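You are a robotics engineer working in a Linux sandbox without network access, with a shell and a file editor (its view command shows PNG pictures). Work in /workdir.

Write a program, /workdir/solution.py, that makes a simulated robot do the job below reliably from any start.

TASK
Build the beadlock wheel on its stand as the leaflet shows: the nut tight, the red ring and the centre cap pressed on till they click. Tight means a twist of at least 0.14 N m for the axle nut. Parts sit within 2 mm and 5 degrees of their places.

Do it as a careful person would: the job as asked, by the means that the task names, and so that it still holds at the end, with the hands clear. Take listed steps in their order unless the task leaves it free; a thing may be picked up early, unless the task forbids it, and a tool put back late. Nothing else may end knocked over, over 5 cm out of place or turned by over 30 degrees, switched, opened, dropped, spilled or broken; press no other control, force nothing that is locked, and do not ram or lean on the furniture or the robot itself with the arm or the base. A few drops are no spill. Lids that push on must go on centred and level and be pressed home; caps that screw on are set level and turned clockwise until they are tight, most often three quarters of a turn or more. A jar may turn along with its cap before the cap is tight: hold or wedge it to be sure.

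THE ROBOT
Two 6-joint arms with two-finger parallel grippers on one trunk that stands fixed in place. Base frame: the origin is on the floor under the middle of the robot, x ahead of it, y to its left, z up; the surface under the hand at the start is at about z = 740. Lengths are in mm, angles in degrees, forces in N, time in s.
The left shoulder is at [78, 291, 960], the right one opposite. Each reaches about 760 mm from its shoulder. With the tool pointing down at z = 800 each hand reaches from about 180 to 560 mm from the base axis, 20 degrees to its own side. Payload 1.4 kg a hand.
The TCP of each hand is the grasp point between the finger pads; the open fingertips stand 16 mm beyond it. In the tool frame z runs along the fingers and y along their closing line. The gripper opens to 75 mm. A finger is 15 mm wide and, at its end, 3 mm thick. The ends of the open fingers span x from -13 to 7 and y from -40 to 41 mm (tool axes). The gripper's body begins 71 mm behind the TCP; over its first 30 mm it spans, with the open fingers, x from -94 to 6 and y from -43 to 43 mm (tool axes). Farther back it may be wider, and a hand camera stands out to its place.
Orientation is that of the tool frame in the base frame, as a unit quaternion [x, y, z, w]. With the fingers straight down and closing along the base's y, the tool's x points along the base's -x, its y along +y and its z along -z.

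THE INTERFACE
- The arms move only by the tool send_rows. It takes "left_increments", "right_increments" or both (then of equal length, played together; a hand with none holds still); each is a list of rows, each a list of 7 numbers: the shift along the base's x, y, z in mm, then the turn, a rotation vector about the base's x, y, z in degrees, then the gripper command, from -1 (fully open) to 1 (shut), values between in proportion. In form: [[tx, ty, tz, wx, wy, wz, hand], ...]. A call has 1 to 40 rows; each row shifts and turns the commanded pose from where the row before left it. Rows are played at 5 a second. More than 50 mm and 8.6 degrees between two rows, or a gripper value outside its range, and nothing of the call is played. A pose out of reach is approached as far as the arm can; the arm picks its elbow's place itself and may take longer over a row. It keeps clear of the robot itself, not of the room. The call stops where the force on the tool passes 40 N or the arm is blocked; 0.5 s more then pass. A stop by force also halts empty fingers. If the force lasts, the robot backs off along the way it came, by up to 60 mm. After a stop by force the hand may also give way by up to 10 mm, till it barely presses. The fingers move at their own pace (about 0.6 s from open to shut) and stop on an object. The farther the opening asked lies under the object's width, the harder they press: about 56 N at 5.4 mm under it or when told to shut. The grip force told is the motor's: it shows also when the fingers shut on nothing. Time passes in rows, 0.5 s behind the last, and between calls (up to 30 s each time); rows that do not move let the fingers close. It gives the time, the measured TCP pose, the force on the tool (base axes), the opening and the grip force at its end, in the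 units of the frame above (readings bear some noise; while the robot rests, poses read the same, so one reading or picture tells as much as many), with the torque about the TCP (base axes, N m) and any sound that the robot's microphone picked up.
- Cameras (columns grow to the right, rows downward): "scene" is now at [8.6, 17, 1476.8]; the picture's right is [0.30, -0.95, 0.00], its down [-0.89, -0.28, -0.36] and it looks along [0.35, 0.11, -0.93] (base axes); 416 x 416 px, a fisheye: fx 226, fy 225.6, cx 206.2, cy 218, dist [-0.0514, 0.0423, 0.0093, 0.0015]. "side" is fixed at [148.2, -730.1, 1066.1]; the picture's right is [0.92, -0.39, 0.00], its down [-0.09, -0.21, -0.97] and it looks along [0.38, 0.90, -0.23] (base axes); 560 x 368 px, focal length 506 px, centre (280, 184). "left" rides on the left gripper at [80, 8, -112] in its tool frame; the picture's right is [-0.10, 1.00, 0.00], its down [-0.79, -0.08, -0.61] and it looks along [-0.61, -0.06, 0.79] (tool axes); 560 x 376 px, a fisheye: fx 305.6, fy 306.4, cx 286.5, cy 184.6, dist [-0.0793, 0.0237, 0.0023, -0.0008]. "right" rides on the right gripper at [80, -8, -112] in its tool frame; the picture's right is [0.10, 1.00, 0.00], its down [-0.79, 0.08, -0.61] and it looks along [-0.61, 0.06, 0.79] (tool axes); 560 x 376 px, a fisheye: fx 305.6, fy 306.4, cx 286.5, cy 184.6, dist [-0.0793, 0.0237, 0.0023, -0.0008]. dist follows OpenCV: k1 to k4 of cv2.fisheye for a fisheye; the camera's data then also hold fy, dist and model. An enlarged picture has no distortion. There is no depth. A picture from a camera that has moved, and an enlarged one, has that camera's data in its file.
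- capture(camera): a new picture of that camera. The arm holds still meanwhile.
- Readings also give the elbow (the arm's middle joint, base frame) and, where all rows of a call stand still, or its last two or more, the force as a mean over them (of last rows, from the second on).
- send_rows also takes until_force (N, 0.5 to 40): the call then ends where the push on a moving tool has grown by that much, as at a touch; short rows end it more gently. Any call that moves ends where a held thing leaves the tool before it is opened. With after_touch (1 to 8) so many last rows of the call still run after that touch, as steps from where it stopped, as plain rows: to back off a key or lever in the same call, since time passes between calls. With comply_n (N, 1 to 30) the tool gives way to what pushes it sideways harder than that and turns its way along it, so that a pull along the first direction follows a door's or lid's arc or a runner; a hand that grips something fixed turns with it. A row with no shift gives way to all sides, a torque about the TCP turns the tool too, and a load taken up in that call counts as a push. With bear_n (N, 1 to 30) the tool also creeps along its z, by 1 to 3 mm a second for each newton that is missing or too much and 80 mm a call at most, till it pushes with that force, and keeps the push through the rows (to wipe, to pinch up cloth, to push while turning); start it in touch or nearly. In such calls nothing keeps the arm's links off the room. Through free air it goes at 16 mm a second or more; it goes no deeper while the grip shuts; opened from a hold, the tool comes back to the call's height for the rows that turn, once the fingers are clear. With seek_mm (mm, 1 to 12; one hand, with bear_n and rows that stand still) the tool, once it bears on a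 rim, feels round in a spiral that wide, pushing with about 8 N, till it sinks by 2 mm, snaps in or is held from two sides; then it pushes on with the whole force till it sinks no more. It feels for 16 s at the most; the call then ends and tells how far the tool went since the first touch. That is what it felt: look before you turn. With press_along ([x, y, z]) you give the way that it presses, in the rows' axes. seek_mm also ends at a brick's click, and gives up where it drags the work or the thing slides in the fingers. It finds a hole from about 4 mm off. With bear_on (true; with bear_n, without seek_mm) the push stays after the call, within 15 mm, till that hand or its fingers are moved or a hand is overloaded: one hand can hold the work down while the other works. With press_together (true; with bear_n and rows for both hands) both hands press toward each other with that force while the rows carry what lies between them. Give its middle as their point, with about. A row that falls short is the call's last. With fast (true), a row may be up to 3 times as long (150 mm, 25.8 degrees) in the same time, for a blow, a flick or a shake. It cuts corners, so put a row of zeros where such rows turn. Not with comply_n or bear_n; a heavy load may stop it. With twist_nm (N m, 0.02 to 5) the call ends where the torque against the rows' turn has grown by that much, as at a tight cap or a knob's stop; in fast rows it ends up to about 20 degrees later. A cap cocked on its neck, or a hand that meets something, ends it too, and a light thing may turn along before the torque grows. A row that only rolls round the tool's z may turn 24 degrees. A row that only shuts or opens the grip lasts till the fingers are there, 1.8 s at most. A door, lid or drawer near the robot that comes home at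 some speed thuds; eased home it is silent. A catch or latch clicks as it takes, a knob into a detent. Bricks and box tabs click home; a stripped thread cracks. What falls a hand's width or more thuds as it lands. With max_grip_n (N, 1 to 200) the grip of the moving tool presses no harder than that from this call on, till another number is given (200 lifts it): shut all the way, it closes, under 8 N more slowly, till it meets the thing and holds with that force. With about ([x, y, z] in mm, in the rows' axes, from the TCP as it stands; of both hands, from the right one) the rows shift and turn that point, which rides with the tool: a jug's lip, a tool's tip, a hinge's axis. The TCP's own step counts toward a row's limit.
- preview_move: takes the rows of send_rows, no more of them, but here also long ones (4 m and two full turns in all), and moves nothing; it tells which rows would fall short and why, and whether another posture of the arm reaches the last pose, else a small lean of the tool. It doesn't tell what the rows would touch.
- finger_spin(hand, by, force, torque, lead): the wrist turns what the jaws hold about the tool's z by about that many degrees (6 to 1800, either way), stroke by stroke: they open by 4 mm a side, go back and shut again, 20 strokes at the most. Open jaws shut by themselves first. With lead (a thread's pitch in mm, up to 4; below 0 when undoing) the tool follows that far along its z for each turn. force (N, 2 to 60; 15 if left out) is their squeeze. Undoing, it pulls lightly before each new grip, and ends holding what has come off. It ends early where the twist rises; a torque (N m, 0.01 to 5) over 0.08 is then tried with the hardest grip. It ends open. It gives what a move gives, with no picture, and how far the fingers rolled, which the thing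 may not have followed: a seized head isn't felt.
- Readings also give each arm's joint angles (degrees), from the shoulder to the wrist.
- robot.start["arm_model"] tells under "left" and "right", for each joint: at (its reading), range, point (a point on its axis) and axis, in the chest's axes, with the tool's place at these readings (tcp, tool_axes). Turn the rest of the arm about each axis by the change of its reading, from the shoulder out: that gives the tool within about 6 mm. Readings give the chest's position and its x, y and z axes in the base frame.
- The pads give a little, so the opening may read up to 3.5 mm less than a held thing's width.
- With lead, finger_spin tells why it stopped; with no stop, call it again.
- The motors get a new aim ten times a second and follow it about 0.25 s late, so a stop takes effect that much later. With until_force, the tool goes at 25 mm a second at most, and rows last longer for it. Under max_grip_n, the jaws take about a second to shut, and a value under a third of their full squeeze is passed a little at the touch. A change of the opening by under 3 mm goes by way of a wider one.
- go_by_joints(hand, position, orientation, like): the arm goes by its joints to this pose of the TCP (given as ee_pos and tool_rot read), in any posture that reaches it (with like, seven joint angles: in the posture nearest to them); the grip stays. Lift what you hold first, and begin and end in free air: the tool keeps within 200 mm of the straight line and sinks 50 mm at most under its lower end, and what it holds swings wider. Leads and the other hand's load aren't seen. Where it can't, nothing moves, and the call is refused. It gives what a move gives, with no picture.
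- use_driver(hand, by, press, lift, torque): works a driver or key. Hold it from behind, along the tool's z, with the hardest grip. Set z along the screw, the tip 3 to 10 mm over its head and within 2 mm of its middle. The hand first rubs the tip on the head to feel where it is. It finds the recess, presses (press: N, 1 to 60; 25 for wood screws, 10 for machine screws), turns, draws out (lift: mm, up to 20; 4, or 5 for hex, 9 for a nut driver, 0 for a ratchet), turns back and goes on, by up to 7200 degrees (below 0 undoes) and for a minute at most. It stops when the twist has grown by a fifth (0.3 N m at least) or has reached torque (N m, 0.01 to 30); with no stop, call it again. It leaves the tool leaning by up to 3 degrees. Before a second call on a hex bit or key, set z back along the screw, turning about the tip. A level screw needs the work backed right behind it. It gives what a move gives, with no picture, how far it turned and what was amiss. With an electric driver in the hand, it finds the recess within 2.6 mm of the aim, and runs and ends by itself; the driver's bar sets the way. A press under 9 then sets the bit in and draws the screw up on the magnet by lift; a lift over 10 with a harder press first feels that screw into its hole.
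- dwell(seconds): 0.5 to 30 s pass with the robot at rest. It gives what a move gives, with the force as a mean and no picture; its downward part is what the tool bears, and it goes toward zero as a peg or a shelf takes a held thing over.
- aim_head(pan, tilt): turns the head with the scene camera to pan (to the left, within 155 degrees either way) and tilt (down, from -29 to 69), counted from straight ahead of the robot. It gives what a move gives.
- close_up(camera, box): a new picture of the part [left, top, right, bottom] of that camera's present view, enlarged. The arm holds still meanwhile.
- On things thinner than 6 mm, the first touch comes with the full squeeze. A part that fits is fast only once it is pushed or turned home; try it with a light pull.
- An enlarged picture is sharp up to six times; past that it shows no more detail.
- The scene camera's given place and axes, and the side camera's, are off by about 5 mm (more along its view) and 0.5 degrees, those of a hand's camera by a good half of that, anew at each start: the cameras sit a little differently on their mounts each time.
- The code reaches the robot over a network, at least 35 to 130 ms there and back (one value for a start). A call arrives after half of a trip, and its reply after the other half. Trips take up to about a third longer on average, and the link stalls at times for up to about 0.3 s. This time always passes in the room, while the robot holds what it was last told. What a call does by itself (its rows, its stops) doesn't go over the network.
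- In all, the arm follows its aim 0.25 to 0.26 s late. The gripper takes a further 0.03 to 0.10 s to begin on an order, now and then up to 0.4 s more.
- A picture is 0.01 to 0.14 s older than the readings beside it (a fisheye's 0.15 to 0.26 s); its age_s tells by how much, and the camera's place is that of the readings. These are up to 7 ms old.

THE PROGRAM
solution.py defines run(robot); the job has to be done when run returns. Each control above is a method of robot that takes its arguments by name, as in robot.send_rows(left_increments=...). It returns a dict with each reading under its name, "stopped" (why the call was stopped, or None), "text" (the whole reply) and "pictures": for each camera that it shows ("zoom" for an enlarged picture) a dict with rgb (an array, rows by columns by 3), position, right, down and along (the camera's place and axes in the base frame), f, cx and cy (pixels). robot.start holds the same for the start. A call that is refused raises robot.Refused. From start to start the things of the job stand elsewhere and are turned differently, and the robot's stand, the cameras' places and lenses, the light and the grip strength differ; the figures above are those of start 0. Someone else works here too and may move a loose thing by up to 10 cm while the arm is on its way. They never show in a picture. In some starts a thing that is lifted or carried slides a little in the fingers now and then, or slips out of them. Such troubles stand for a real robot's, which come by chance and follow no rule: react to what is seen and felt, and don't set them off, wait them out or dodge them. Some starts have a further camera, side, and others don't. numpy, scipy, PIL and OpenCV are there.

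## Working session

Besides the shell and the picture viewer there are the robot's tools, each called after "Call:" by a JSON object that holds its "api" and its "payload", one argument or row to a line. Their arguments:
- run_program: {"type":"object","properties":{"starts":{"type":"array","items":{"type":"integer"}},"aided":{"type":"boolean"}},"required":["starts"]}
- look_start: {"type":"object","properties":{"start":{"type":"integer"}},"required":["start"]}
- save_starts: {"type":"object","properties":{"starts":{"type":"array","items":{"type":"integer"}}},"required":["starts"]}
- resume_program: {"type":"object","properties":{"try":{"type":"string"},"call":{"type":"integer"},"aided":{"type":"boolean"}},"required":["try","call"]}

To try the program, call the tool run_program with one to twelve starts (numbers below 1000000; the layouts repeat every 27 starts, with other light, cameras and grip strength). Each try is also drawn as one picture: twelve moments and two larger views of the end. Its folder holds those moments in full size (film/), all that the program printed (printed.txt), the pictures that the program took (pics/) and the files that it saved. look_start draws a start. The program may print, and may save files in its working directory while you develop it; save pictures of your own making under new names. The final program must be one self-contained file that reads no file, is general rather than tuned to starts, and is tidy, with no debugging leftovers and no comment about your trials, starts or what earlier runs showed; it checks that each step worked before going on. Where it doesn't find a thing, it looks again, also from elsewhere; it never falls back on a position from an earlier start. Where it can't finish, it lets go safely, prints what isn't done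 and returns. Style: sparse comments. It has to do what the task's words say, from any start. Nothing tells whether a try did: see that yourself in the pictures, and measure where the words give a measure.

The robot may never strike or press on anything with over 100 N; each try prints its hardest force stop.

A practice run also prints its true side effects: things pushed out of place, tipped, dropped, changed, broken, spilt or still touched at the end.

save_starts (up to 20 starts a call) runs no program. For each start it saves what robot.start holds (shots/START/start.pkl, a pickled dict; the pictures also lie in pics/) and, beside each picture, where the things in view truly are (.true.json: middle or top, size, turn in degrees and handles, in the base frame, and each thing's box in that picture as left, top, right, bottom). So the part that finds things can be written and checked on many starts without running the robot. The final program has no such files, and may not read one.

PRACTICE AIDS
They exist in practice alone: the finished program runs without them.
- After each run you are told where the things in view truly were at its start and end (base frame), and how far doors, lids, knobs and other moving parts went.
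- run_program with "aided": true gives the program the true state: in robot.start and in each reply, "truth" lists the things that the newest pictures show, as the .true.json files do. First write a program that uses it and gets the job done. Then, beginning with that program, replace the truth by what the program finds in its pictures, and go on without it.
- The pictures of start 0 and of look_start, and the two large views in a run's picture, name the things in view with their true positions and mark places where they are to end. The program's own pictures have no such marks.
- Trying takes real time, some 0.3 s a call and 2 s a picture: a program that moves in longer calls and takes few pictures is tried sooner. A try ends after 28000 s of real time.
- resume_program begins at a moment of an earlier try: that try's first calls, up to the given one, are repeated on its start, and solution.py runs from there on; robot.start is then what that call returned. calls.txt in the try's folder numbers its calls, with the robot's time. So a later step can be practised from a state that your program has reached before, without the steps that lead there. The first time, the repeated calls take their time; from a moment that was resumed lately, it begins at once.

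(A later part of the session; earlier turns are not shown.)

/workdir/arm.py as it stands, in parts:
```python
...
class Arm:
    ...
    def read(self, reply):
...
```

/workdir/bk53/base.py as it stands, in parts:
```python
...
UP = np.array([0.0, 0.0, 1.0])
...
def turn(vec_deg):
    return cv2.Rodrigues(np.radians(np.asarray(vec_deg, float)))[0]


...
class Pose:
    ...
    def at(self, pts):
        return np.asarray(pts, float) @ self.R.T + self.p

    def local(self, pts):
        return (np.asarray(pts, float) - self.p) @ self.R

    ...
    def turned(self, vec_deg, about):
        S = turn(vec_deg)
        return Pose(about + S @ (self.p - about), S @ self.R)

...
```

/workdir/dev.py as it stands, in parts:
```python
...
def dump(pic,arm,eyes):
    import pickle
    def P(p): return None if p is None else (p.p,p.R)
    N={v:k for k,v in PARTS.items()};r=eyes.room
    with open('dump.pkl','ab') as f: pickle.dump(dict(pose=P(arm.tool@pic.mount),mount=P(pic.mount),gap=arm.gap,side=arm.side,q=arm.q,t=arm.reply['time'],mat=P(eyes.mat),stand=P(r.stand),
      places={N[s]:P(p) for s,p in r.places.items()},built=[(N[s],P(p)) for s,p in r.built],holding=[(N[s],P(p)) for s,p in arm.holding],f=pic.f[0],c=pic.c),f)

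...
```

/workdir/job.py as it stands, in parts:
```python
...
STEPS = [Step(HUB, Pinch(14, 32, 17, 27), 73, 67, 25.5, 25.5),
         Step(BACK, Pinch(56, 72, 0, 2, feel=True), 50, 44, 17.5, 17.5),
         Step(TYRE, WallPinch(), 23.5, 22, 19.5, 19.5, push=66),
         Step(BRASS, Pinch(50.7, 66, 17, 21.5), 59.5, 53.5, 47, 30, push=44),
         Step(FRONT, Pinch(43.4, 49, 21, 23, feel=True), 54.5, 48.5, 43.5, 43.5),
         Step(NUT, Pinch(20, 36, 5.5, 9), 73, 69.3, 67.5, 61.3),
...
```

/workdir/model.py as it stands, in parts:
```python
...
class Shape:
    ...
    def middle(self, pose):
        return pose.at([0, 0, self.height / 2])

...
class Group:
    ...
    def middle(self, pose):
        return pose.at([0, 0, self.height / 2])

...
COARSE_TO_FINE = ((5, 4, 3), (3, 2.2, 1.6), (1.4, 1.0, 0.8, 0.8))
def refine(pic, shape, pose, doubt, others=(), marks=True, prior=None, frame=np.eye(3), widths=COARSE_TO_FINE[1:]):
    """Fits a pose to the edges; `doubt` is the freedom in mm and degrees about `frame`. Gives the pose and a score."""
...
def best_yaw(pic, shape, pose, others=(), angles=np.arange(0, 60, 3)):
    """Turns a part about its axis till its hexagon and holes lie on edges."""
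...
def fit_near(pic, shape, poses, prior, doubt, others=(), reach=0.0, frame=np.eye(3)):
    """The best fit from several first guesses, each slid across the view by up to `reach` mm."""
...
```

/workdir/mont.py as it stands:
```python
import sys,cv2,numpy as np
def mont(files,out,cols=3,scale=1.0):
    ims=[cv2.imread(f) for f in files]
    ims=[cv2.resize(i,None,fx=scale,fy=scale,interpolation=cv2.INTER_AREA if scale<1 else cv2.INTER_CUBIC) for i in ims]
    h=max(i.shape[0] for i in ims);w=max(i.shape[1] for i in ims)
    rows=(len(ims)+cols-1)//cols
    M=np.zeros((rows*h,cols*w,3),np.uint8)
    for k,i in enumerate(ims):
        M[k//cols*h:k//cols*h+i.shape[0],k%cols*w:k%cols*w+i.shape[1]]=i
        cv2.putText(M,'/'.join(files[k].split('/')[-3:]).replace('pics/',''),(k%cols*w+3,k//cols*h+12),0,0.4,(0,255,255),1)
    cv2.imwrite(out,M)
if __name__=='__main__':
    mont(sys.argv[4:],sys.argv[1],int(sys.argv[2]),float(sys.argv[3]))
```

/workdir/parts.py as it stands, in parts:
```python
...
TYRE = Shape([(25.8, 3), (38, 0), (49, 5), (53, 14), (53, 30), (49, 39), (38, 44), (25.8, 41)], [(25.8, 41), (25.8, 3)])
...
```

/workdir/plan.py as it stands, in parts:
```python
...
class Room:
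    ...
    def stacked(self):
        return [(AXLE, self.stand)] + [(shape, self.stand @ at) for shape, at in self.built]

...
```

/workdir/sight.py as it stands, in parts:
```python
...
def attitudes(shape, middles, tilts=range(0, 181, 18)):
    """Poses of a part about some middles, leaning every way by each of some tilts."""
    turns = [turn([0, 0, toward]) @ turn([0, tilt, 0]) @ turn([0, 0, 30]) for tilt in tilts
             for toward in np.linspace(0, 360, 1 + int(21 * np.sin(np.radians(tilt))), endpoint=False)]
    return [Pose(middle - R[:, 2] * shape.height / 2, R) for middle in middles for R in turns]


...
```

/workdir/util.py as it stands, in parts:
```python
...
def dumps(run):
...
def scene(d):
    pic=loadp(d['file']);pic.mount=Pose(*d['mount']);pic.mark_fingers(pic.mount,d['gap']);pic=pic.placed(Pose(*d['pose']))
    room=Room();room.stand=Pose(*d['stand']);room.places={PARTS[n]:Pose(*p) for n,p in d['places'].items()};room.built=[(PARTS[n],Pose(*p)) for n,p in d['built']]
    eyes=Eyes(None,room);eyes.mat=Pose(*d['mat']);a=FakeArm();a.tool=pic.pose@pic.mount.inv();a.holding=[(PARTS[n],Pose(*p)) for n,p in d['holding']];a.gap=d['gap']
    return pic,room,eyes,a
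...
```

Call:
{"api": "run_program", "payload": {
  "starts": [240,241,242,243,245,248],
  "aided": true
}}

```text
start 240: the program ran to its end; ended at 234 s after 192 calls; force stops 0; side effects: none; picture: runs/057_start240/film.png
truly, at the start (base frame, mm): hexagon hub middle [585.0, 170.0, 758.0], turned 106.0 degrees; back rim half middle [343.0, 198.0, 748.0], turned 14.0 degrees; brass weight ring middle [309.0, 91.0, 753.0], turned 44.0 degrees; crawler tyre middle [540.0, 350.0, 762.0], turned -162.0 degrees; front rim half middle [547.0, 32.0, 753.0], turned 174.0 degrees; axle nut middle [602.0, 240.0, 748.0], turned -42.0 degrees; beadlock ring middle [554.0, -75.0, 743.0], turned 108.0 degrees; centre cap middle [413.0, 15.0, 745.0], turned 166.0 degrees; printed bumper middle [420.0, -185.0, 749.0], turned -6.0 degrees; wheel stand middle [465.0, 165.0, 776.0], turned -90.0 degrees; brown mailer left inner wall middle [402.0, -299.0, 741.0], turned to -0.0 degrees (shut 90.0, open 0.0); brown mailer left wall top middle [402.0, -330.0, 741.0], turned to -0.0 degrees (shut 90.0, open 0.0); door lever middle [139.0, 572.0, 1021.0], turned to -0.0 degrees (shut 0.0, open 40.0); brown mailer left front ear middle [323.0, -373.0, 741.0], turned to -0.0 degrees (shut 90.0, open 0.0); brown mailer left outer wall middle [402.0, -363.0, 741.0], turned to -0.0 degrees (shut 90.0, open 0.0); brown mailer left back ear middle [481.0, -373.0, 741.0], turned to 0.0 degrees (shut 90.0, open 0.0)
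truly, at the end (base frame, mm): hexagon hub middle [465.0, 165.0, 784.0], turned 101.0 degrees; back rim half middle [465.0, 165.0, 765.0], turned 42.0 degrees; brass weight ring middle [309.0, 91.0, 753.0], turned 44.0 degrees; crawler tyre middle [461.0, 164.0, 784.0], turned -115.0 degrees; front rim half middle [547.0, 32.0, 753.0], turned 174.0 degrees; axle nut middle [602.0, 240.0, 748.0], turned -42.0 degrees; beadlock ring middle [554.0, -75.0, 743.0], turned 108.0 degrees; centre cap middle [413.0, 15.0, 745.0], turned 166.0 degrees; door lever middle [139.0, 572.0, 1021.0], turned to -0.0 degrees (shut 0.0, open 40.0); brown mailer left front ear middle [323.0, -373.0, 741.0], turned to -0.0 degrees (shut 90.0, open 0.0); brown mailer left wall top middle [402.0, -330.0, 741.0], turned to -0.0 degrees (shut 90.0, open 0.0); brown mailer left inner wall middle [402.0, -299.0, 741.0], turned to -0.0 degrees (shut 90.0, open 0.0); brown mailer left outer wall middle [402.0, -363.0, 741.0], turned to -0.0 degrees (shut 90.0, open 0.0); brown mailer front wall middle [322.0, -480.0, 741.0], turned to 0.0 degrees (shut 90.0, open 0.0); printed bumper middle [420.0, -185.0, 749.0], turned -6.0 degrees; brown mailer middle [402.0, -480.0, 741.0], turned -90.0 degrees
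truly, parts that move: brown mailer left inner wall turns from 90 (shut) to 0 (open) degrees: -0 at the start, -0 to -0 on the way, -0 at the end; brown mailer left wall top turns from 90 (shut) to 0 (open) degrees: -0 at the start, -0 to -0 on the way, -0 at the end; door lever turns from 0 (shut) to 40 (open) degrees: -0 at the start, -0 to -0 on the way, -0 at the end; brown mailer left front ear turns from 90 (shut) to 0 (open) degrees: -0 at the start, -0 to -0 on the way, -0 at the end; brown mailer left outer wall turns from 90 (shut) to 0 (open) degrees: -0 at the start, -0 to -0 on the way, -0 at the end; brown mailer left back ear turns from 90 (shut) to 0 (open) degrees: 0 at the start, 0 to 0 on the way, 0 at the end; door turns from 0 (shut) to 100 (open) degrees: 0 at the start, 0 to 0 on the way, 0 at the end; brown mailer front wall turns from 90 (shut) to 0 (open) degrees: 0 at the start, 0 to 0 on the way, 0 at the end

start 241: the program ran to its end; ended at 248 s after 204 calls; force stops 0; side effects: none; picture: runs/057_start241/film.png
truly, at the start (base frame, mm): hexagon hub middle [578.0, 132.0, 758.0], turned -65.0 degrees; back rim half middle [557.0, -120.0, 748.0], turned 170.0 degrees; brass weight ring middle [250.0, -196.0, 753.0], turned 32.0 degrees; crawler tyre middle [526.0, 49.0, 762.0], turned 55.0 degrees; front rim half middle [396.0, -267.0, 753.0], turned 60.0 degrees; axle nut middle [615.0, -29.0, 748.0], turned -31.0 degrees; beadlock ring middle [297.0, -20.0, 743.0], turned 51.0 degrees; centre cap middle [329.0, -100.0, 745.0], turned -46.0 degrees; door lever middle [502.0, 448.0, 1021.0], turned to -0.0 degrees (shut 0.0, open 40.0); door middle [298.0, 652.0, 999.0], turned to 0.0 degrees (shut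 0.0, open 100.0); printed bumper middle [166.0, -286.0, 749.0], turned -51.0 degrees; wheel stand middle [445.0, -71.0, 776.0], turned -135.0 degrees; wheel leaflet middle [620.0, -296.0, 873.0], turned -136.0 degrees; brown mailer left lid wing middle [127.0, -526.0, 741.0], turned to 0.0 degrees (shut 90.0, open 0.0)
truly, at the end (base frame, mm): hexagon hub middle [446.0, -71.0, 784.0], turned -45.0 degrees; back rim half middle [446.0, -70.0, 765.0], turned -166.0 degrees; brass weight ring middle [250.0, -196.0, 753.0], turned 32.0 degrees; crawler tyre middle [446.0, -70.0, 782.0], turned 49.0 degrees; front rim half middle [396.0, -267.0, 753.0], turned 60.0 degrees; axle nut middle [615.0, -29.0, 748.0], turned -31.0 degrees; beadlock ring middle [297.0, -20.0, 743.0], turned 51.0 degrees; centre cap middle [329.0, -100.0, 745.0], turned -46.0 degrees; printed bumper middle [166.0, -286.0, 749.0], turned -51.0 degrees; door lever middle [502.0, 448.0, 1021.0], turned to -0.0 degrees (shut 0.0, open 40.0); brown mailer left back ear middle [77.0, -462.0, 741.0], turned to 0.0 degrees (shut 90.0, open 0.0); door middle [298.0, 652.0, 999.0], turned to 0.0 degrees (shut 0.0, open 100.0); brown mailer left lid wing middle [127.0, -526.0, 741.0], turned to 0.0 degrees (shut 90.0, open 0.0); brown mailer back wall middle [2.0, -539.0, 741.0], turned to -0.0 degrees (shut 90.0, open 0.0); brown mailer middle [-55.0, -482.0, 741.0], turned -135.0 degrees; brown mailer lid middle [58.0, -595.0, 741.0], turned to -0.0 degrees (shut 90.0, open 0.0)
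truly, parts that move: door lever turns from 0 (shut) to 40 (open) degrees: -0 at the start, -0 to -0 on the way, -0 at the end; door turns from 0 (shut) to 100 (open) degrees: 0 at the start, 0 to 0 on the way, 0 at the end; brown mailer left lid wing turns from 90 (shut) to 0 (open) degrees: 0 at the start, 0 to 0 on the way, 0 at the end; brown mailer back wall turns from 90 (shut) to 0 (open) degrees: -0 at the start, -0 to -0 on the way, -0 at the end; brown mailer lid turns from 90 (shut) to 0 (open) degrees: -0 at the start, -0 to -0 on the way, -0 at the end; brown mailer front wall turns from 90 (shut) to 0 (open) degrees: 0 at the start, 0 to 0 on the way, 0 at the end; brown mailer left inner wall turns from 90 (shut) to 0 (open) degrees: -0 at the start, -0 to -0 on the way, -0 at the end; brown mailer left back ear turns from 90 (shut) to 0 (open) degrees: 0 at the start, 0 to 0 on the way, 0 at the end

start 242: the program ran to its end; ended at 315 s after 223 calls; force stops 0; side effects: none; picture: runs/057_start242/film.png
truly, at the start (base frame, mm): hexagon hub middle [520.0, -104.0, 758.0], turned 35.0 degrees; back rim half middle [616.0, -12.0, 748.0], turned -105.0 degrees; brass weight ring middle [399.0, 141.0, 753.0], turned 67.0 degrees; crawler tyre middle [579.0, 164.0, 762.0], turned 146.0 degrees; front rim half middle [408.0, -119.0, 753.0], turned -115.0 degrees; axle nut middle [359.0, 67.0, 748.0], turned -94.0 degrees; beadlock ring middle [339.0, -38.0, 743.0], turned 87.0 degrees; centre cap middle [255.0, -149.0, 745.0], turned 113.0 degrees; wheel stand middle [481.0, 35.0, 776.0], turned -135.0 degrees; printed bumper middle [202.0, -180.0, 749.0], turned -51.0 degrees; brown mailer left inner wall middle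 [108.0, -248.0, 741.0], turned to -0.0 degrees (shut 90.0, open 0.0); brown mailer left lid wing middle [163.0, -420.0, 741.0], turned to 0.0 degrees (shut 90.0, open 0.0); wheel leaflet middle [702.0, -186.0, 873.0], turned -125.0 degrees
truly, at the end (base frame, mm): hexagon hub middle [481.0, 35.0, 784.0], turned 39.0 degrees; back rim half middle [481.0, 35.0, 765.0], turned 39.0 degrees; brass weight ring middle [399.0, 141.0, 753.0], turned 67.0 degrees; crawler tyre middle [481.0, 35.0, 782.0], turned 91.0 degrees; front rim half middle [408.0, -119.0, 753.0], turned -115.0 degrees; axle nut middle [359.0, 67.0, 748.0], turned -94.0 degrees; beadlock ring middle [339.0, -38.0, 743.0], turned 87.0 degrees; centre cap middle [255.0, -149.0, 745.0], turned 113.0 degrees; brown mailer left lid wing middle [163.0, -420.0, 741.0], turned to 0.0 degrees (shut 90.0, open 0.0); printed bumper middle [202.0, -180.0, 749.0], turned -51.0 degrees; brown mailer left inner wall middle [108.0, -248.0, 741.0], turned to -0.0 degrees (shut 90.0, open 0.0); brown mailer lid middle [93.0, -489.0, 741.0], turned to -0.0 degrees (shut 90.0, open 0.0); brown mailer back wall middle [37.0, -433.0, 741.0], turned to -0.0 degrees (shut 90.0, open 0.0); brown mailer tuck flap middle [146.0, -542.0, 741.0], turned to -0.0 degrees (shut 90.0, open 0.0); brown mailer middle [-20.0, -376.0, 741.0], turned -135.0 degrees; mailer leaflet middle [275.0, -671.0, 873.0], turned -135.0 degrees
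truly, parts that move: brown mailer left inner wall turns from 90 (shut) to 0 (open) degrees: -0 at the start, -0 to -0 on the way, -0 at the end; brown mailer left lid wing turns from 90 (shut) to 0 (open) degrees: 0 at the start, 0 to 0 on the way, 0 at the end; door lever turns from 0 (shut) to 40 (open) degrees: -0 at the start, -0 to -0 on the way, -0 at the end; door turns from 0 (shut) to 100 (open) degrees: 0 at the start, 0 to 0 on the way, 0 at the end; brown mailer lid turns from 90 (shut) to 0 (open) degrees: -0 at the start, -0 to -0 on the way, -0 at the end; brown mailer tuck flap turns from 90 (shut) to 0 (open) degrees: -0 at the start, -0 to -0 on the way, -0 at the end; brown mailer front wall turns from 90 (shut) to 0 (open) degrees: 0 at the start, 0 to 0 on the way, 0 at the end; brown mailer left back ear turns from 90 (shut) to 0 (open) degrees: 0 at the start, 0 to 0 on the way, 0 at the end

start 243: the program ran to its end; ended at 223 s after 178 calls; force stops 0; side effects: none; picture: runs/057_start243/film.png
truly, at the start (base frame, mm): hexagon hub middle [577.0, 215.0, 758.0], turned 100.0 degrees; back rim half middle [510.0, 150.0, 748.0], turned -101.0 degrees; brass weight ring middle [410.0, 81.0, 753.0], turned 33.0 degrees; crawler tyre middle [723.0, 42.0, 762.0], turned -104.0 degrees; front rim half middle [501.0, -196.0, 753.0], turned -152.0 degrees; axle nut middle [395.0, -25.0, 748.0], turned 106.0 degrees; beadlock ring middle [260.0, -74.0, 743.0], turned -88.0 degrees; centre cap middle [365.0, -95.0, 745.0], turned 129.0 degrees; printed bumper middle [237.0, -216.0, 749.0], turned -51.0 degrees; wheel stand middle [516.0, 0.0, 776.0], turned -135.0 degrees; brown mailer left inner wall middle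 [144.0, -283.0, 741.0], turned to -0.0 degrees (shut 90.0, open 0.0); brown mailer left wall top middle [122.0, -306.0, 741.0], turned to -0.0 degrees (shut 90.0, open 0.0); brown mailer left outer wall middle [99.0, -328.0, 741.0], turned to -0.0 degrees (shut 90.0, open 0.0); brown mailer left back ear middle [147.0, -392.0, 741.0], turned to 0.0 degrees (shut 90.0, open 0.0); wheel leaflet middle [684.0, -274.0, 873.0], turned -134.0 degrees; brown mailer left lid wing middle [198.0, -455.0, 741.0], turned to 0.0 degrees (shut 90.0, open 0.0)
truly, at the end (base frame, mm): hexagon hub middle [516.0, 0.0, 784.0], turned 89.0 degrees; back rim half middle [516.0, 0.0, 765.0], turned -91.0 degrees; brass weight ring middle [410.0, 81.0, 753.0], turned 33.0 degrees; crawler tyre middle [516.0, 1.0, 782.0], turned -145.0 degrees; front rim half middle [501.0, -196.0, 753.0], turned -152.0 degrees; axle nut middle [395.0, -25.0, 748.0], turned 106.0 degrees; beadlock ring middle [260.0, -74.0, 743.0], turned -88.0 degrees; centre cap middle [365.0, -95.0, 745.0], turned 129.0 degrees; brown mailer left inner wall middle [144.0, -283.0, 741.0], turned to -0.0 degrees (shut 90.0, open 0.0); brown mailer left back ear middle [147.0, -392.0, 741.0], turned to 0.0 degrees (shut 90.0, open 0.0); printed bumper middle [237.0, -216.0, 749.0], turned -51.0 degrees; brown mailer left lid wing middle [198.0, -455.0, 741.0], turned to 0.0 degrees (shut 90.0, open 0.0); brown mailer back wall middle [73.0, -469.0, 741.0], turned to -0.0 degrees (shut 90.0, open 0.0); brown mailer middle [16.0, -412.0, 741.0], turned -135.0 degrees; brown mailer lid middle [128.0, -524.0, 741.0], turned to -0.0 degrees (shut 90.0, open 0.0); brown mailer front wall middle [-41.0, -355.0, 741.0], turned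 to 0.0 degrees (shut 90.0, open 0.0)
truly, parts that move: brown mailer left inner wall turns from 90 (shut) to 0 (open) degrees: -0 at the start, -0 to -0 on the way, -0 at the end; brown mailer left wall top turns from 90 (shut) to 0 (open) degrees: -0 at the start, -0 to -0 on the way, -0 at the end; brown mailer left outer wall turns from 90 (shut) to 0 (open) degrees: -0 at the start, -0 to -0 on the way, -0 at the end; brown mailer left back ear turns from 90 (shut) to 0 (open) degrees: 0 at the start, 0 to 0 on the way, 0 at the end; brown mailer left lid wing turns from 90 (shut) to 0 (open) degrees: 0 at the start, 0 to 0 on the way, 0 at the end; door lever turns from 0 (shut) to 40 (open) degrees: -0 at the start, -0 to -0 on the way, -0 at the end; brown mailer back wall turns from 90 (shut) to 0 (open) degrees: -0 at the start, -0 to -0 on the way, -0 at the end; brown mailer lid turns from 90 (shut) to 0 (open) degrees: -0 at the start, -0 to -0 on the way, -0 at the end

start 245: the program ran to its end; ended at 254 s after 214 calls; force stops 0; side effects: none; picture: runs/057_start245/film.png
truly, at the start (base frame, mm): hexagon hub middle [350.0, 168.0, 758.0], turned -35.0 degrees; back rim half middle [320.0, 329.0, 748.0], turned 13.0 degrees; brass weight ring middle [381.0, -103.0, 753.0], turned 50.0 degrees; crawler tyre middle [472.0, 311.0, 762.0], turned -101.0 degrees; front rim half middle [467.0, 32.0, 753.0], turned -161.0 degrees; axle nut middle [365.0, 72.0, 748.0], turned -16.0 degrees; beadlock ring middle [583.0, 102.0, 743.0], turned -93.0 degrees; centre cap middle [312.0, 68.0, 745.0], turned -90.0 degrees; printed bumper middle [420.0, -185.0, 749.0], turned -6.0 degrees; wheel stand middle [465.0, 165.0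, 776.0], turned -90.0 degrees; brown mailer left inner wall middle [402.0, -299.0, 741.0], turned to -0.0 degrees (shut 90.0, open 0.0); brown mailer left wall top middle [402.0, -330.0, 741.0], turned to -0.0 degrees (shut 90.0, open 0.0); brown mailer left front ear middle [323.0, -373.0, 741.0], turned to -0.0 degrees (shut 90.0, open 0.0); brown mailer left outer wall middle [402.0, -363.0, 741.0], turned to -0.0 degrees (shut 90.0, open 0.0); door lever middle [139.0, 572.0, 1021.0], turned to -0.0 degrees (shut 0.0, open 40.0); brown mailer left back ear middle [481.0, -373.0, 741.0], turned to 0.0 degrees (shut 90.0, open 0.0)
truly, at the end (base frame, mm): hexagon hub middle [465.0, 165.0, 784.0], turned -18.0 degrees; back rim half middle [465.0, 165.0, 765.0], turned -18.0 degrees; brass weight ring middle [381.0, -103.0, 753.0], turned 50.0 degrees; crawler tyre middle [465.0, 165.0, 782.0], turned -119.0 degrees; front rim half middle [467.0, 32.0, 753.0], turned -161.0 degrees; axle nut middle [365.0, 72.0, 748.0], turned -16.0 degrees; beadlock ring middle [583.0, 102.0, 743.0], turned -93.0 degrees; centre cap middle [312.0, 68.0, 745.0], turned -90.0 degrees; door lever middle [139.0, 572.0, 1021.0], turned to -0.0 degrees (shut 0.0, open 40.0); brown mailer left front ear middle [323.0, -373.0, 741.0], turned to -0.0 degrees (shut 90.0, open 0.0); brown mailer left wall top middle [402.0, -330.0, 741.0], turned to -0.0 degrees (shut 90.0, open 0.0); brown mailer left inner wall middle [402.0, -299.0, 741.0], turned to -0.0 degrees (shut 90.0, open 0.0); brown mailer front wall middle [322.0, -480.0, 741.0], turned to 0.0 degrees (shut 90.0, open 0.0); brown mailer left outer wall middle [402.0, -363.0, 741.0], turned to -0.0 degrees (shut 90.0, open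 0.0); printed bumper middle [420.0, -185.0, 749.0], turned -6.0 degrees; brown mailer middle [402.0, -480.0, 741.0], turned -90.0 degrees
truly, parts that move: brown mailer left inner wall turns from 90 (shut) to 0 (open) degrees: -0 at the start, -0 to -0 on the way, -0 at the end; brown mailer left wall top turns from 90 (shut) to 0 (open) degrees: -0 at the start, -0 to -0 on the way, -0 at the end; brown mailer left front ear turns from 90 (shut) to 0 (open) degrees: -0 at the start, -0 to -0 on the way, -0 at the end; brown mailer left outer wall turns from 90 (shut) to 0 (open) degrees: -0 at the start, -0 to -0 on the way, -0 at the end; door lever turns from 0 (shut) to 40 (open) degrees: -0 at the start, -0 to -0 on the way, -0 at the end; brown mailer left back ear turns from 90 (shut) to 0 (open) degrees: 0 at the start, 0 to 0 on the way, 0 at the end; door turns from 0 (shut) to 100 (open) degrees: 0 at the start, 0 to 0 on the way, 0 at the end; brown mailer front wall turns from 90 (shut) to 0 (open) degrees: 0 at the start, 0 to 0 on the way, 0 at the end

start 248: the program ran to its end; ended at 247 s after 183 calls; force stops 0; side effects: none; picture: runs/057_start248/film.png
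truly, at the start (base frame, mm): hexagon hub middle [503.0, 232.0, 758.0], turned -3.0 degrees; back rim half middle [594.0, 261.0, 748.0], turned 93.0 degrees; brass weight ring middle [417.0, 64.0, 753.0], turned 85.0 degrees; crawler tyre middle [683.0, 131.0, 762.0], turned -61.0 degrees; front rim half middle [500.0, -88.0, 753.0], turned -143.0 degrees; axle nut middle [426.0, -51.0, 748.0], turned -120.0 degrees; beadlock ring middle [338.0, -73.0, 743.0], turned 176.0 degrees; centre cap middle [663.0, -3.0, 745.0], turned -168.0 degrees; printed bumper middle [272.0, -180.0, 749.0], turned -51.0 degrees; brown mailer left inner wall middle [179.0, -248.0, 741.0], turned to -0.0 degrees (shut 90.0, open 0.0); brown mailer left wall top middle [157.0, -270.0, 741.0], turned to -0.0 degrees (shut 90.0, open 0.0); brown mailer left outer wall middle [134.0, -293.0, 741.0], turned to -0.0 degrees (shut 90.0, open 0.0); brown mailer left back ear middle [183.0, -356.0, 741.0], turned to 0.0 degrees (shut 90.0, open 0.0); brown mailer left lid wing middle [233.0, -420.0, 741.0], turned to 0.0 degrees (shut 90.0, open 0.0); wheel stand middle [552.0, 35.0, 776.0], turned -135.0 degrees; brown mailer middle [51.0, -376.0, 741.0], turned -135.0 degrees
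truly, at the end (base frame, mm): hexagon hub middle [552.0, 35.0, 784.0], turned -31.0 degrees; back rim half middle [552.0, 35.0, 765.0], turned 89.0 degrees; brass weight ring middle [417.0, 64.0, 753.0], turned 85.0 degrees; crawler tyre middle [552.0, 35.0, 782.0], turned -98.0 degrees; front rim half middle [500.0, -88.0, 753.0], turned -143.0 degrees; axle nut middle [426.0, -51.0, 748.0], turned -120.0 degrees; beadlock ring middle [338.0, -73.0, 743.0], turned 176.0 degrees; centre cap middle [663.0, -3.0, 745.0], turned -168.0 degrees; brown mailer left back ear middle [183.0, -356.0, 741.0], turned to 0.0 degrees (shut 90.0, open 0.0); brown mailer left wall top middle [157.0, -270.0, 741.0], turned to -0.0 degrees (shut 90.0, open 0.0); brown mailer left inner wall middle [179.0, -248.0, 741.0], turned to -0.0 degrees (shut 90.0, open 0.0); brown mailer left outer wall middle [134.0, -293.0, 741.0], turned to -0.0 degrees (shut 90.0, open 0.0); brown mailer left lid wing middle [233.0, -420.0, 741.0], turned to 0.0 degrees (shut 90.0, open 0.0); printed bumper middle [272.0, -180.0, 749.0], turned -51.0 degrees; brown mailer back wall middle [108.0, -433.0, 741.0], turned to -0.0 degrees (shut 90.0, open 0.0); brown mailer middle [51.0, -376.0, 741.0], turned -135.0 degrees
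truly, parts that move: brown mailer left inner wall turns from 90 (shut) to 0 (open) degrees: -0 at the start, -0 to -0 on the way, -0 at the end; brown mailer left wall top turns from 90 (shut) to 0 (open) degrees: -0 at the start, -0 to -0 on the way, -0 at the end; brown mailer left outer wall turns from 90 (shut) to 0 (open) degrees: -0 at the start, -0 to -0 on the way, -0 at the end; brown mailer left back ear turns from 90 (shut) to 0 (open) degrees: 0 at the start, 0 to 0 on the way, 0 at the end; brown mailer left lid wing turns from 90 (shut) to 0 (open) degrees: 0 at the start, 0 to 0 on the way, 0 at the end; brown mailer back wall turns from 90 (shut) to 0 (open) degrees: -0 at the start, -0 to -0 on the way, -0 at the end; brown mailer lid turns from 90 (shut) to 0 (open) degrees: -0 at the start, -0 to -0 on the way, -0 at the end
```

```bash
cd /workdir; for s in 240 241; do echo "--- $s"; awk '/dropped for/{f=1} f' runs/057_start$s/log.txt | grep -v "fix\|  lag\|still\|   stand" | cut -c1-130; done; for s in 242 243 245 248; do echo "--- $s"; awk '/dropped for/{f=1} f' runs/057_start$s/log.txt | grep  "TRUTH\|tyre\|locate\|placed\|gap\|MISH" | cut -c1-110; done
```

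```text
--- 240
MISHAP Slipped('dropped for the test')
RECOVER [474.   183.47 830.1 ] 74.5
on stack [[18.88 23.64 24.12 25.29 30.49]
 [ 0.05  0.14  0.15  0.14  0.06]]
placed [-0.34  0.1  24.12] -0.04 0.9 0.15
TRUTH {'crawler t': [482.0, 209.0, 799.0], 'wheel sta': [465.0, 165.0, 776.0]}
   tyre [476.02 198.9  795.28] 41.41 79.01 0.91 0.87
   tyre [472.91 199.19 799.9 ] 44.19 77.05 1.15 0.86
   locate [469.47 184.25 784.13] 107.21 44.19 1.15 True
plan 8.41 left [-102.95   40.  ] 44.19
   tyre [475.3  195.62 799.97] 40.24 75.66 0.61 0.8
   locate [471.79 181.85 783.17] 107.6 40.24 0.61 False
plan 8.24 left [-104.34   40.  ] 40.24
   locate [470.32 183.65 783.43] 108.72 41.84 0.34 False
above [11.56  0.87 14.52 -1.32 -2.41  2.7 ] 4.05
   locate [471.4  183.16 782.36] 109.0 44.54 0.64 True
above [10.52  1.64  7.61 -2.17 -1.14  0.5 ] 2.28
down [ 4.02 -1.35  4.98 -0.53 -1.16 -0.35] [-2.2  1.7  1.7]
gap 41.6 43 [ 3.94 -1.88  4.75 -0.58 -1.08 -0.38] [ 0.5  0.7 -0.4]
   grip [ 3.11 -0.08 -0.27 -1.65 -6.76 -0.07] 0.75
   hand [ 0.34  0.28  0.07 -0.47  0.08  0.02] 0.76 [ 0.62  0.3  -0.04 -0.71  0.27  0.17] 0.78
   hand [-0.5  -0.23 -0.05 -0.26  0.09  0.04] 0.71 [-0.29 -0.42 -0.53 -0.28  0.12  0.07] 0.72
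   hand [-0.03 -0.04  0.03 -0.13  0.03  0.01] 0.77 [ 1.45 -0.89 -2.09 -0.18  0.46  0.35] 0.79
 rehearse [-1.1  -1.85 -0.99] 0.93
   hand [ 0.2   0.01  0.04  0.06 -0.05 -0.02] 0.83 [ 1.54 -0.72 -1.75  0.1   0.4   0.31] 0.83
 rehearse [-1.02 -1.36 -1.55] 0.48
   hand [ 0.03  0.12 -0.02 -0.17  0.05  0.02] 0.78 [ 1.35 -0.57 -1.78 -0.17  0.49  0.37] 0.8
 rehearse [-0.02 -2.26 -0.06] 0.51
   hand [ 0.14 -0.22  0.14 -0.09  0.2   0.09] 0.82 [ 1.34 -0.98 -1.63  0.1   0.53  0.39] 0.85
 try [ 0.13  0.29 20.9 ] 0.6 [-1.2  1.1  1.9] 
lowered [ 3.6 -3.2 -1.6]
   hand [ 0.1  -0.11  0.06 -0.04  0.08  0.03] 0.84 [ 1.24 -0.99 -1.99  0.42  0.27  0.22] 0.85
pressed [ 0.15  0.53 20.57] 0.83 [ 0.8 -0.8  5.4]
on stack [[18.35 18.49 21.85 29.51 29.72]
 [ 0.46  0.46  0.13  0.12  0.1 ]]
placed [ 0.28 -0.18 18.35] 359.88 1.2 0.46
===== ('sim 228 real 265 cpu 40', {'aim_head': (2, 1), 'capture': (2, 1), 'close_up': (90, 101), 'send_rows': (95, 106)})
--- 241
MISHAP Slipped('dropped for the test')
RECOVER [460.89 -63.36 824.03] 74.9
on stack [[18.62 22.63 26.05 27.68 32.37]
 [ 0.07  0.06  0.1   0.06  0.08]]
placed [-0.31  0.05 18.62] -0.11 1.27 0.07
TRUTH {'crawler t': [451.0, -59.0, 785.0], 'wheel sta': [445.0, -71.0, 776.0]}
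   tyre [453.21 -62.71 785.65] 15.44 65.87 1.33 0.95
   tyre [453.83 -63.08 785.39] 15.54 67.5 1.3 0.95
   locate [451.58 -68.52 764.19] 28.95 15.54 1.3 False
plan 7.13 left [-88.26  45.  ] 15.54
   tyre [453.1  -62.83 784.78] 15.52 66.75 1.25 0.95
   locate [450.77 -68.24 763.58] 89.74 15.52 1.25 True
plan 7.05 left [-103.3   45. ] 15.52
   locate [451.5  -69.2  764.03] 89.84 16.01 0.66 False
above [ 1.98 -0.93  3.2  -0.96 -0.36  0.12] 3.88
   locate [450.84 -68.56 763.94] 89.67 16.12 0.7 False
above [ 1.56  0.05  4.49 -0.63  0.09 -0.07] 4.74
   locate [451.53 -69.16 763.55] 89.84 15.96 0.68 False
above [ 3.36 -1.08 -0.8  -0.27 -0.35  0.07] 3.61
   locate [451.33 -68.71 763.71] 89.73 16.05 0.7 False
above [ 0.4  -0.2   1.48  0.04  0.05  0.  ] 1.53
down [ 2.24 -0.99  5.47 -0.18 -0.76  0.3 ] [-3.   3.   1.9]
gap 41.7 43 [ 2.22 -0.41  4.99 -0.09 -0.78  0.37] [-0.7  2.  -0.5]
   grip [ 0.69 -1.38  0.26 -2.21 -3.21  0.  ] 0.75
   hand [ 0.22 -0.31  0.25 -0.01  0.1   0.06] 0.79 [-0.03 -0.1   0.82 -0.15  0.07  0.06] 0.79
   hand [-0.09  0.17 -0.06 -0.15  0.11  0.06] 0.72 [-0.3   0.32  0.32 -0.22  0.05  0.04] 0.72
   hand [ 0.13  0.17 -0.06 -0.    0.13  0.08] 0.79 [ 1.51 -0.56 -2.19  0.02  0.52  0.51] 0.81
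 rehearse [ 1.19 -1.64 -1.51] 0.44
   hand [-0.03 -0.21  0.1  -0.04  0.03  0.02] 0.82 [ 1.38 -1.08 -2.24  0.04  0.4   0.42] 0.84
 rehearse [-1.01 -0.13 -0.89] 0.28
   hand [ 0.03 -0.13  0.06  0.    0.11  0.06] 0.81 [ 1.33 -0.84 -1.89 -0.05  0.52  0.5 ] 0.81
 try [-1.04  0.27 18.9 ] 0.2 [-1.3  2.3  2.4] 
lowered [-1.2  2.3  1.1]
   hand [-0.18 -0.05 -0.   -0.1   0.   -0.  ] 0.82 [-0.96  0.33  1.1  -0.12 -0.2  -0.28] 0.82
pressed [-0.75  0.37 18.73] 0.1 [-0.1  1.3  4.7]
on stack [[19.66]
 [ 0.83]]
placed [-0.31  0.59 19.66] 0.06 0.45 0.83
===== ('sim 240 real 282 cpu 44', {'aim_head': (2, 1), 'capture': (2, 2), 'close_up': (98, 110), 'send_rows': (99, 111)})
--- 242
MISHAP Slipped('dropped for the test')
TRUTH {'crawler t': [511.0, 138.0, 769.0], 'wheel sta': [481.0, 35.0, 776.0]}
   tyre [518.53 129.45 768.41] 10.48 63.7 1.32 0.98
   tyre [518.46 129.46 768.56] 10.55 61.93 1.39 0.98
   locate [516.55 125.91 746.95] 110.74 10.55 1.39 True
   tyre [518.44 129.63 768.08] 10.61 60.42 0.95 0.95
   locate [516.01 126.43 747.  ] 29.97 10.61 0.95 True
   locate [514.97 126.72 747.15] 29.77 10.85 0.49 True
gap 41.5 43 [-2.66 -2.33 -0.44 -0.45  0.34 -0.48] [-1.1  0.2  0. ]
placed [-0.22  0.17 19.67] 0.02 0.29 0.78
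--- 243
MISHAP Slipped('dropped for the test')
TRUTH {'crawler t': [593.0, 1.0, 770.0], 'wheel sta': [516.0, 0.0, 776.0]}
   tyre [612.47   2.   766.33] 7.03 -144.96 0.11 0.27
   tyre [607.76   0.7  766.06] 9.79 13.8 0.37 0.61
   tyre [598.28   7.69 770.52] 13.79 -5.42 0.56 0.68
   locate [593.18   8.12 749.06] 30.17 13.79 0.56 False
   tyre [599.27   7.21 769.3 ] 12.37 -2.92 1.03 0.89
   locate [594.32   7.49 748.14] 30.09 12.37 1.03 True
   locate [593.87   7.35 748.35] 30.13 12.69 0.52 False
   locate [593.63   7.51 748.56] 30.1 13.01 0.55 False
   locate [593.89   7.61 748.53] 30.09 12.98 0.57 False
gap 42.6 43 [-0.93 -0.35  1.62  0.02  0.18 -0.11] [ 2.   0.1 -0.4]
placed [-0.09  0.3  19.57] 0.03 0.33 0.79
--- 245
MISHAP Slipped('dropped for the test')
placed [-0.71 -0.05 24.03] 0.12 1.66 0.15
TRUTH {'crawler t': [457.0, 226.0, 778.0], 'wheel sta': [465.0, 165.0, 776.0]}
   tyre [455.77 220.35 778.07] 25.31 92.18 1.04 0.88
   tyre [456.43 220.4  777.45] 25.35 92.42 1.13 0.9
   locate [457.67 210.84 756.46] 108.77 25.35 1.13 True
   tyre [456.11 220.34 777.41] 25.4 92.31 1.07 0.88
   locate [457.39 210.73 756.5 ] 119.67 25.4 1.07 True
   locate [457.59 210.86 756.6 ] 119.64 25.53 0.65 True
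   locate [456.78 211.07 756.56] 119.56 25.47 0.67 True
gap 42.6 43 [-3.21  3.27 -0.91  0.55  0.59  0.23] [ 0.2 -0.1  0.4]
placed [-0.31  0.1  19.77] -0.01 0.41 0.81
--- 248
MISHAP Slipped('dropped for the test')
TRUTH {'crawler t': [611.0, 114.0, 768.0], 'wheel sta': [552.0, 35.0, 776.0]}
   tyre [621.71 108.68 766.92] 10.76 50.96 1.05 0.97
   tyre [621.05 109.04 767.64] 10.59 49.58 1.07 0.97
   locate [617.51 106.28 746.98] 90.27 10.59 1.07 True
   tyre [620.93 108.93 767.52] 10.44 49.4 0.99 0.95
   locate [617.45 106.26 746.89] 90.28 10.44 0.99 True
   locate [617.   106.36 746.9 ] 90.22 10.46 0.54 True
   locate [615.8  106.93 747.2 ] 90.03 10.93 0.59 True
   locate [615.88 106.97 747.26] 90.0 11.01 0.56 True
gap 41.3 43 [-0.1  -1.79  4.08 -0.47 -0.21 -0.22] [ 0.3 -0.6 -0.8]
placed [ 0.18 -0.15 19.86] -0.02 0.13 0.78
```

```bash
cd /workdir; ls runs/057_start240/*.png | tail -5; python3 mont.py v/a.png 3 0.8 $(ls runs/057_start240/[0-9]*_*.png | tail -3); cat > t_ty2.py <<'EOF'
exec(open('util.py').read())
for run in ['057_start%d'%s for s in (240,241,242,243,245,248)]:
    d=dumps(run)[-1];pic,room,eyes,a=scene(d);room.built=room.built[:2]
    g=Pose(room.stand.at([0,0,19.5]))
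    p,s=refine(pic,TYRE,g,[0.5,0.5,2,1.5,1.5,10],room.stacked(),widths=COARSE_TO_FINE)
    q,t=fit_near(pic,TYRE,attitudes(TYRE,[TYRE.middle(g)],(0,8,16)),None,[4,4,3,6,6,0],room.stacked(),10)
    print(run,room.stand.local(p.p),round(p.tilt,1),round(s,2),'|',room.stand.local(q.p),round(q.tilt,1),round(t,2))
EOF
python3 t_ty2.py; awk '/^===== tyre/{f=1} /^===== brass/{f=0} f&&/^placed/{printf "%s ", $NF}' runs/04[4-9]*/log.txt runs/05[0-2]*/log.txt
```

```text
runs/057_start240/61_held.png
runs/057_start240/62_stand.png
runs/057_start240/63_stand.png
runs/057_start240/64_placed.png
runs/057_start240/film.png
057_start240 [ 0.33 -0.67 18.14] 1.0 0.45 | [-2.34 -0.88 22.06] 6.7 0.8
057_start241 [-0.34  0.54 19.58] 0.5 0.83 | [-1.08  0.66 20.1 ] 0.3 0.87
057_start242 [-0.21  0.18 19.66] 0.3 0.78 | [-0.67  0.24 19.95] 0.4 0.78
057_start243 [-0.06  0.27 19.76] 0.3 0.8 | [-0.24  0.28 19.86] 0.2 0.79
057_start245 [-0.39  0.1  19.55] 0.5 0.8 | [-1.35 -0.06 20.22] 0.1 0.84
057_start248 [ 0.37 -0.48 20.2 ] 0.1 0.79 | [ 0.92 -0.38 19.84] 0.2 0.79
0.76 0.85 0.79 0.9 0.8 0.71 0.8 0.82 0.8 0.79 0.83 0.78 0.8 0.79 0.86 0.75 0.81 0.8 0.79 0.83 0.81 0.78 0.74 0.89 0.78 0.81 0.77 0.81 0.79 0.76 0.65 0.8 0.81 0.87 0.81 0.79 0.8 0.79 0.82 0.76 0.81 0.85 0.8 0.71 0.12 0.13 0.13 0.12 0.05 0.13 0.56 0.68 0.66 0.68 0.72 0.79 0.8 0.76 0.84 0.82 0.69 0.83 0.82 0.79 0.77 
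```

View /workdir/v/a.png

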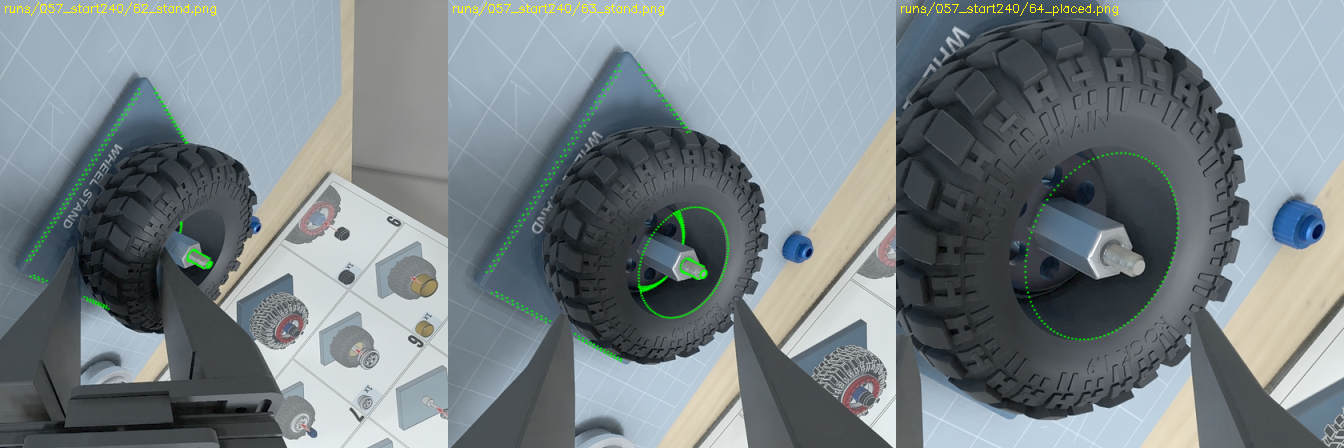

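```bash
cd /workdir && cat > t_ty3.py <<'EOF'
exec(open('util.py').read())
exec(open('job.py').read())
def note(*a): pass
from multiprocessing import Pool
def one(run):
    out=[]
    try: D=dumps(run)
    except Exception as e: return out
    for a,d in zip(D,D[1:]):
        if len(d['built'])!=len(a['built'])-1: continue
        step=STEPS[len(d['built'])];shape=step.shape
        pic,room,eyes,arm=scene(d);stand=room.stand;stack=room.stacked();yaw=Pose(*a['built'][-1][1]).yaw+stand.yaw
        fits=[]
        for z in np.arange(step.seat, step.mouth + 9, 3):
            pose = Pose(stand.at([0, 0, z]), turn([0, 0, yaw]))
            if shape.sixfold and fits: pose = best_yaw(pic, shape, pose, stack)
            fits.append(refine(pic, shape, pose, [0.5, 0.5, 2, 1.5, 1.5, 10], stack, widths=COARSE_TO_FINE))
            if fits[-1][1] > 0.58: break
        pose, score = max(fits, key=lambda fit: fit[1] + 0.05 * (fit is fits[0]))
        if score<0.58:
            tipped = [pose.turned(turn([0, 0, toward]) @ [0, 8, 0], shape.middle(pose)) for toward in range(0, 360, 60)]
            q,t = fit_near(pic, shape, tipped, None, [4, 4, 3, 6, 6, 5], stack, 8)
            out.append((t-score,'%s %s %-15s z %.1f tilt %.1f %.2f | %s %.1f %.2f'%(run,d['file'][-9:],step.name,stand.local(pose.p)[2]-step.seat,pose.tilt,score,stand.local(q.p)-step.seat*UP,q.tilt,t)))
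        else: out.append((-1,''))
    return out
runs=[os.path.basename(os.path.dirname(f)) for p in ('04[4-7]','052','057') for f in sorted(glob.glob('runs/%s_*/dump.pkl'%p))]
cv2.setNumThreads(1)
with Pool(os.cpu_count()) as P: R=sum(P.map(one,runs,1),[])
print(len(R),sum(r[0]>-1 for r in R))
for g,s in R:
    if g>0.08: print(s)
EOF
nproc; OMP_NUM_THREADS=1 timeout 280 python3 t_ty3.py | cut -c1-140
```

```text
2
388 70
046_start143 /271_zoom brass ring      z -1.7 tilt 0.2 0.25 | [ 7.   -5.52 -3.28] 7.6 0.38
046_start143 /281_zoom brass ring      z -2.3 tilt 0.1 0.25 | [ 4.56 -1.71 -5.03] 8.4 0.43
046_start143 /292_zoom brass ring      z -2.3 tilt 0.1 0.28 | [ 6.16 -3.44 -5.42] 5.2 0.43
046_start143 /302_zoom brass ring      z -2.5 tilt 0.3 0.28 | [8.51 2.59 5.19] 7.3 0.37
046_start143 /313_zoom brass ring      z -3.0 tilt 0.3 0.28 | [ 4.13 -3.43 -4.72] 6.9 0.41
046_start179 /249_zoom brass ring      z 0.1 tilt 1.3 0.50 | [ 0.84 -0.54 -1.96] 3.9 0.67
046_start204 /498_zoom cap             z 1.2 tilt 1.0 0.50 | [ 1.32  1.39 -0.11] 3.5 0.59
046_start214 /571_zoom cap             z 1.5 tilt 0.5 0.57 | [-0.66  0.97 -0.28] 3.8 0.66
047_start220 /715_zoom front rim half  z -2.1 tilt 2.7 0.11 | [-8.7  -0.5  -3.77] 6.1 0.21
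047_start220 /870_zoom front rim half  z -1.8 tilt 1.0 0.12 | [-5.21  0.74 -6.43] 10.1 0.20
047_start222 /353_zoom nut             z 6.3 tilt 0.6 0.51 | [ 3.32 -0.24  3.67] 1.4 0.61
047_start224 /162_zoom back rim half   z -1.9 tilt 5.5 0.38 | [-0.71 -1.   -1.5 ] 0.1 0.66
047_start228 /554_zoom cap             z 0.0 tilt 1.7 0.51 | [ 0.17  5.28 -3.17] 1.5 0.65
057_start240 /218_zoom tyre            z -1.3 tilt 1.2 0.45 | [-2.29 -0.92  2.55] 6.7 0.82
057_start241 /175_zoom tyre            z -0.7 tilt 1.2 0.07 | [-1.63 11.66  1.8 ] 9.4 0.19
057_start245 /192_zoom tyre            z -1.5 tilt 0.2 0.08 | [-10.7   -1.65  -5.83] 11.7 0.18
```

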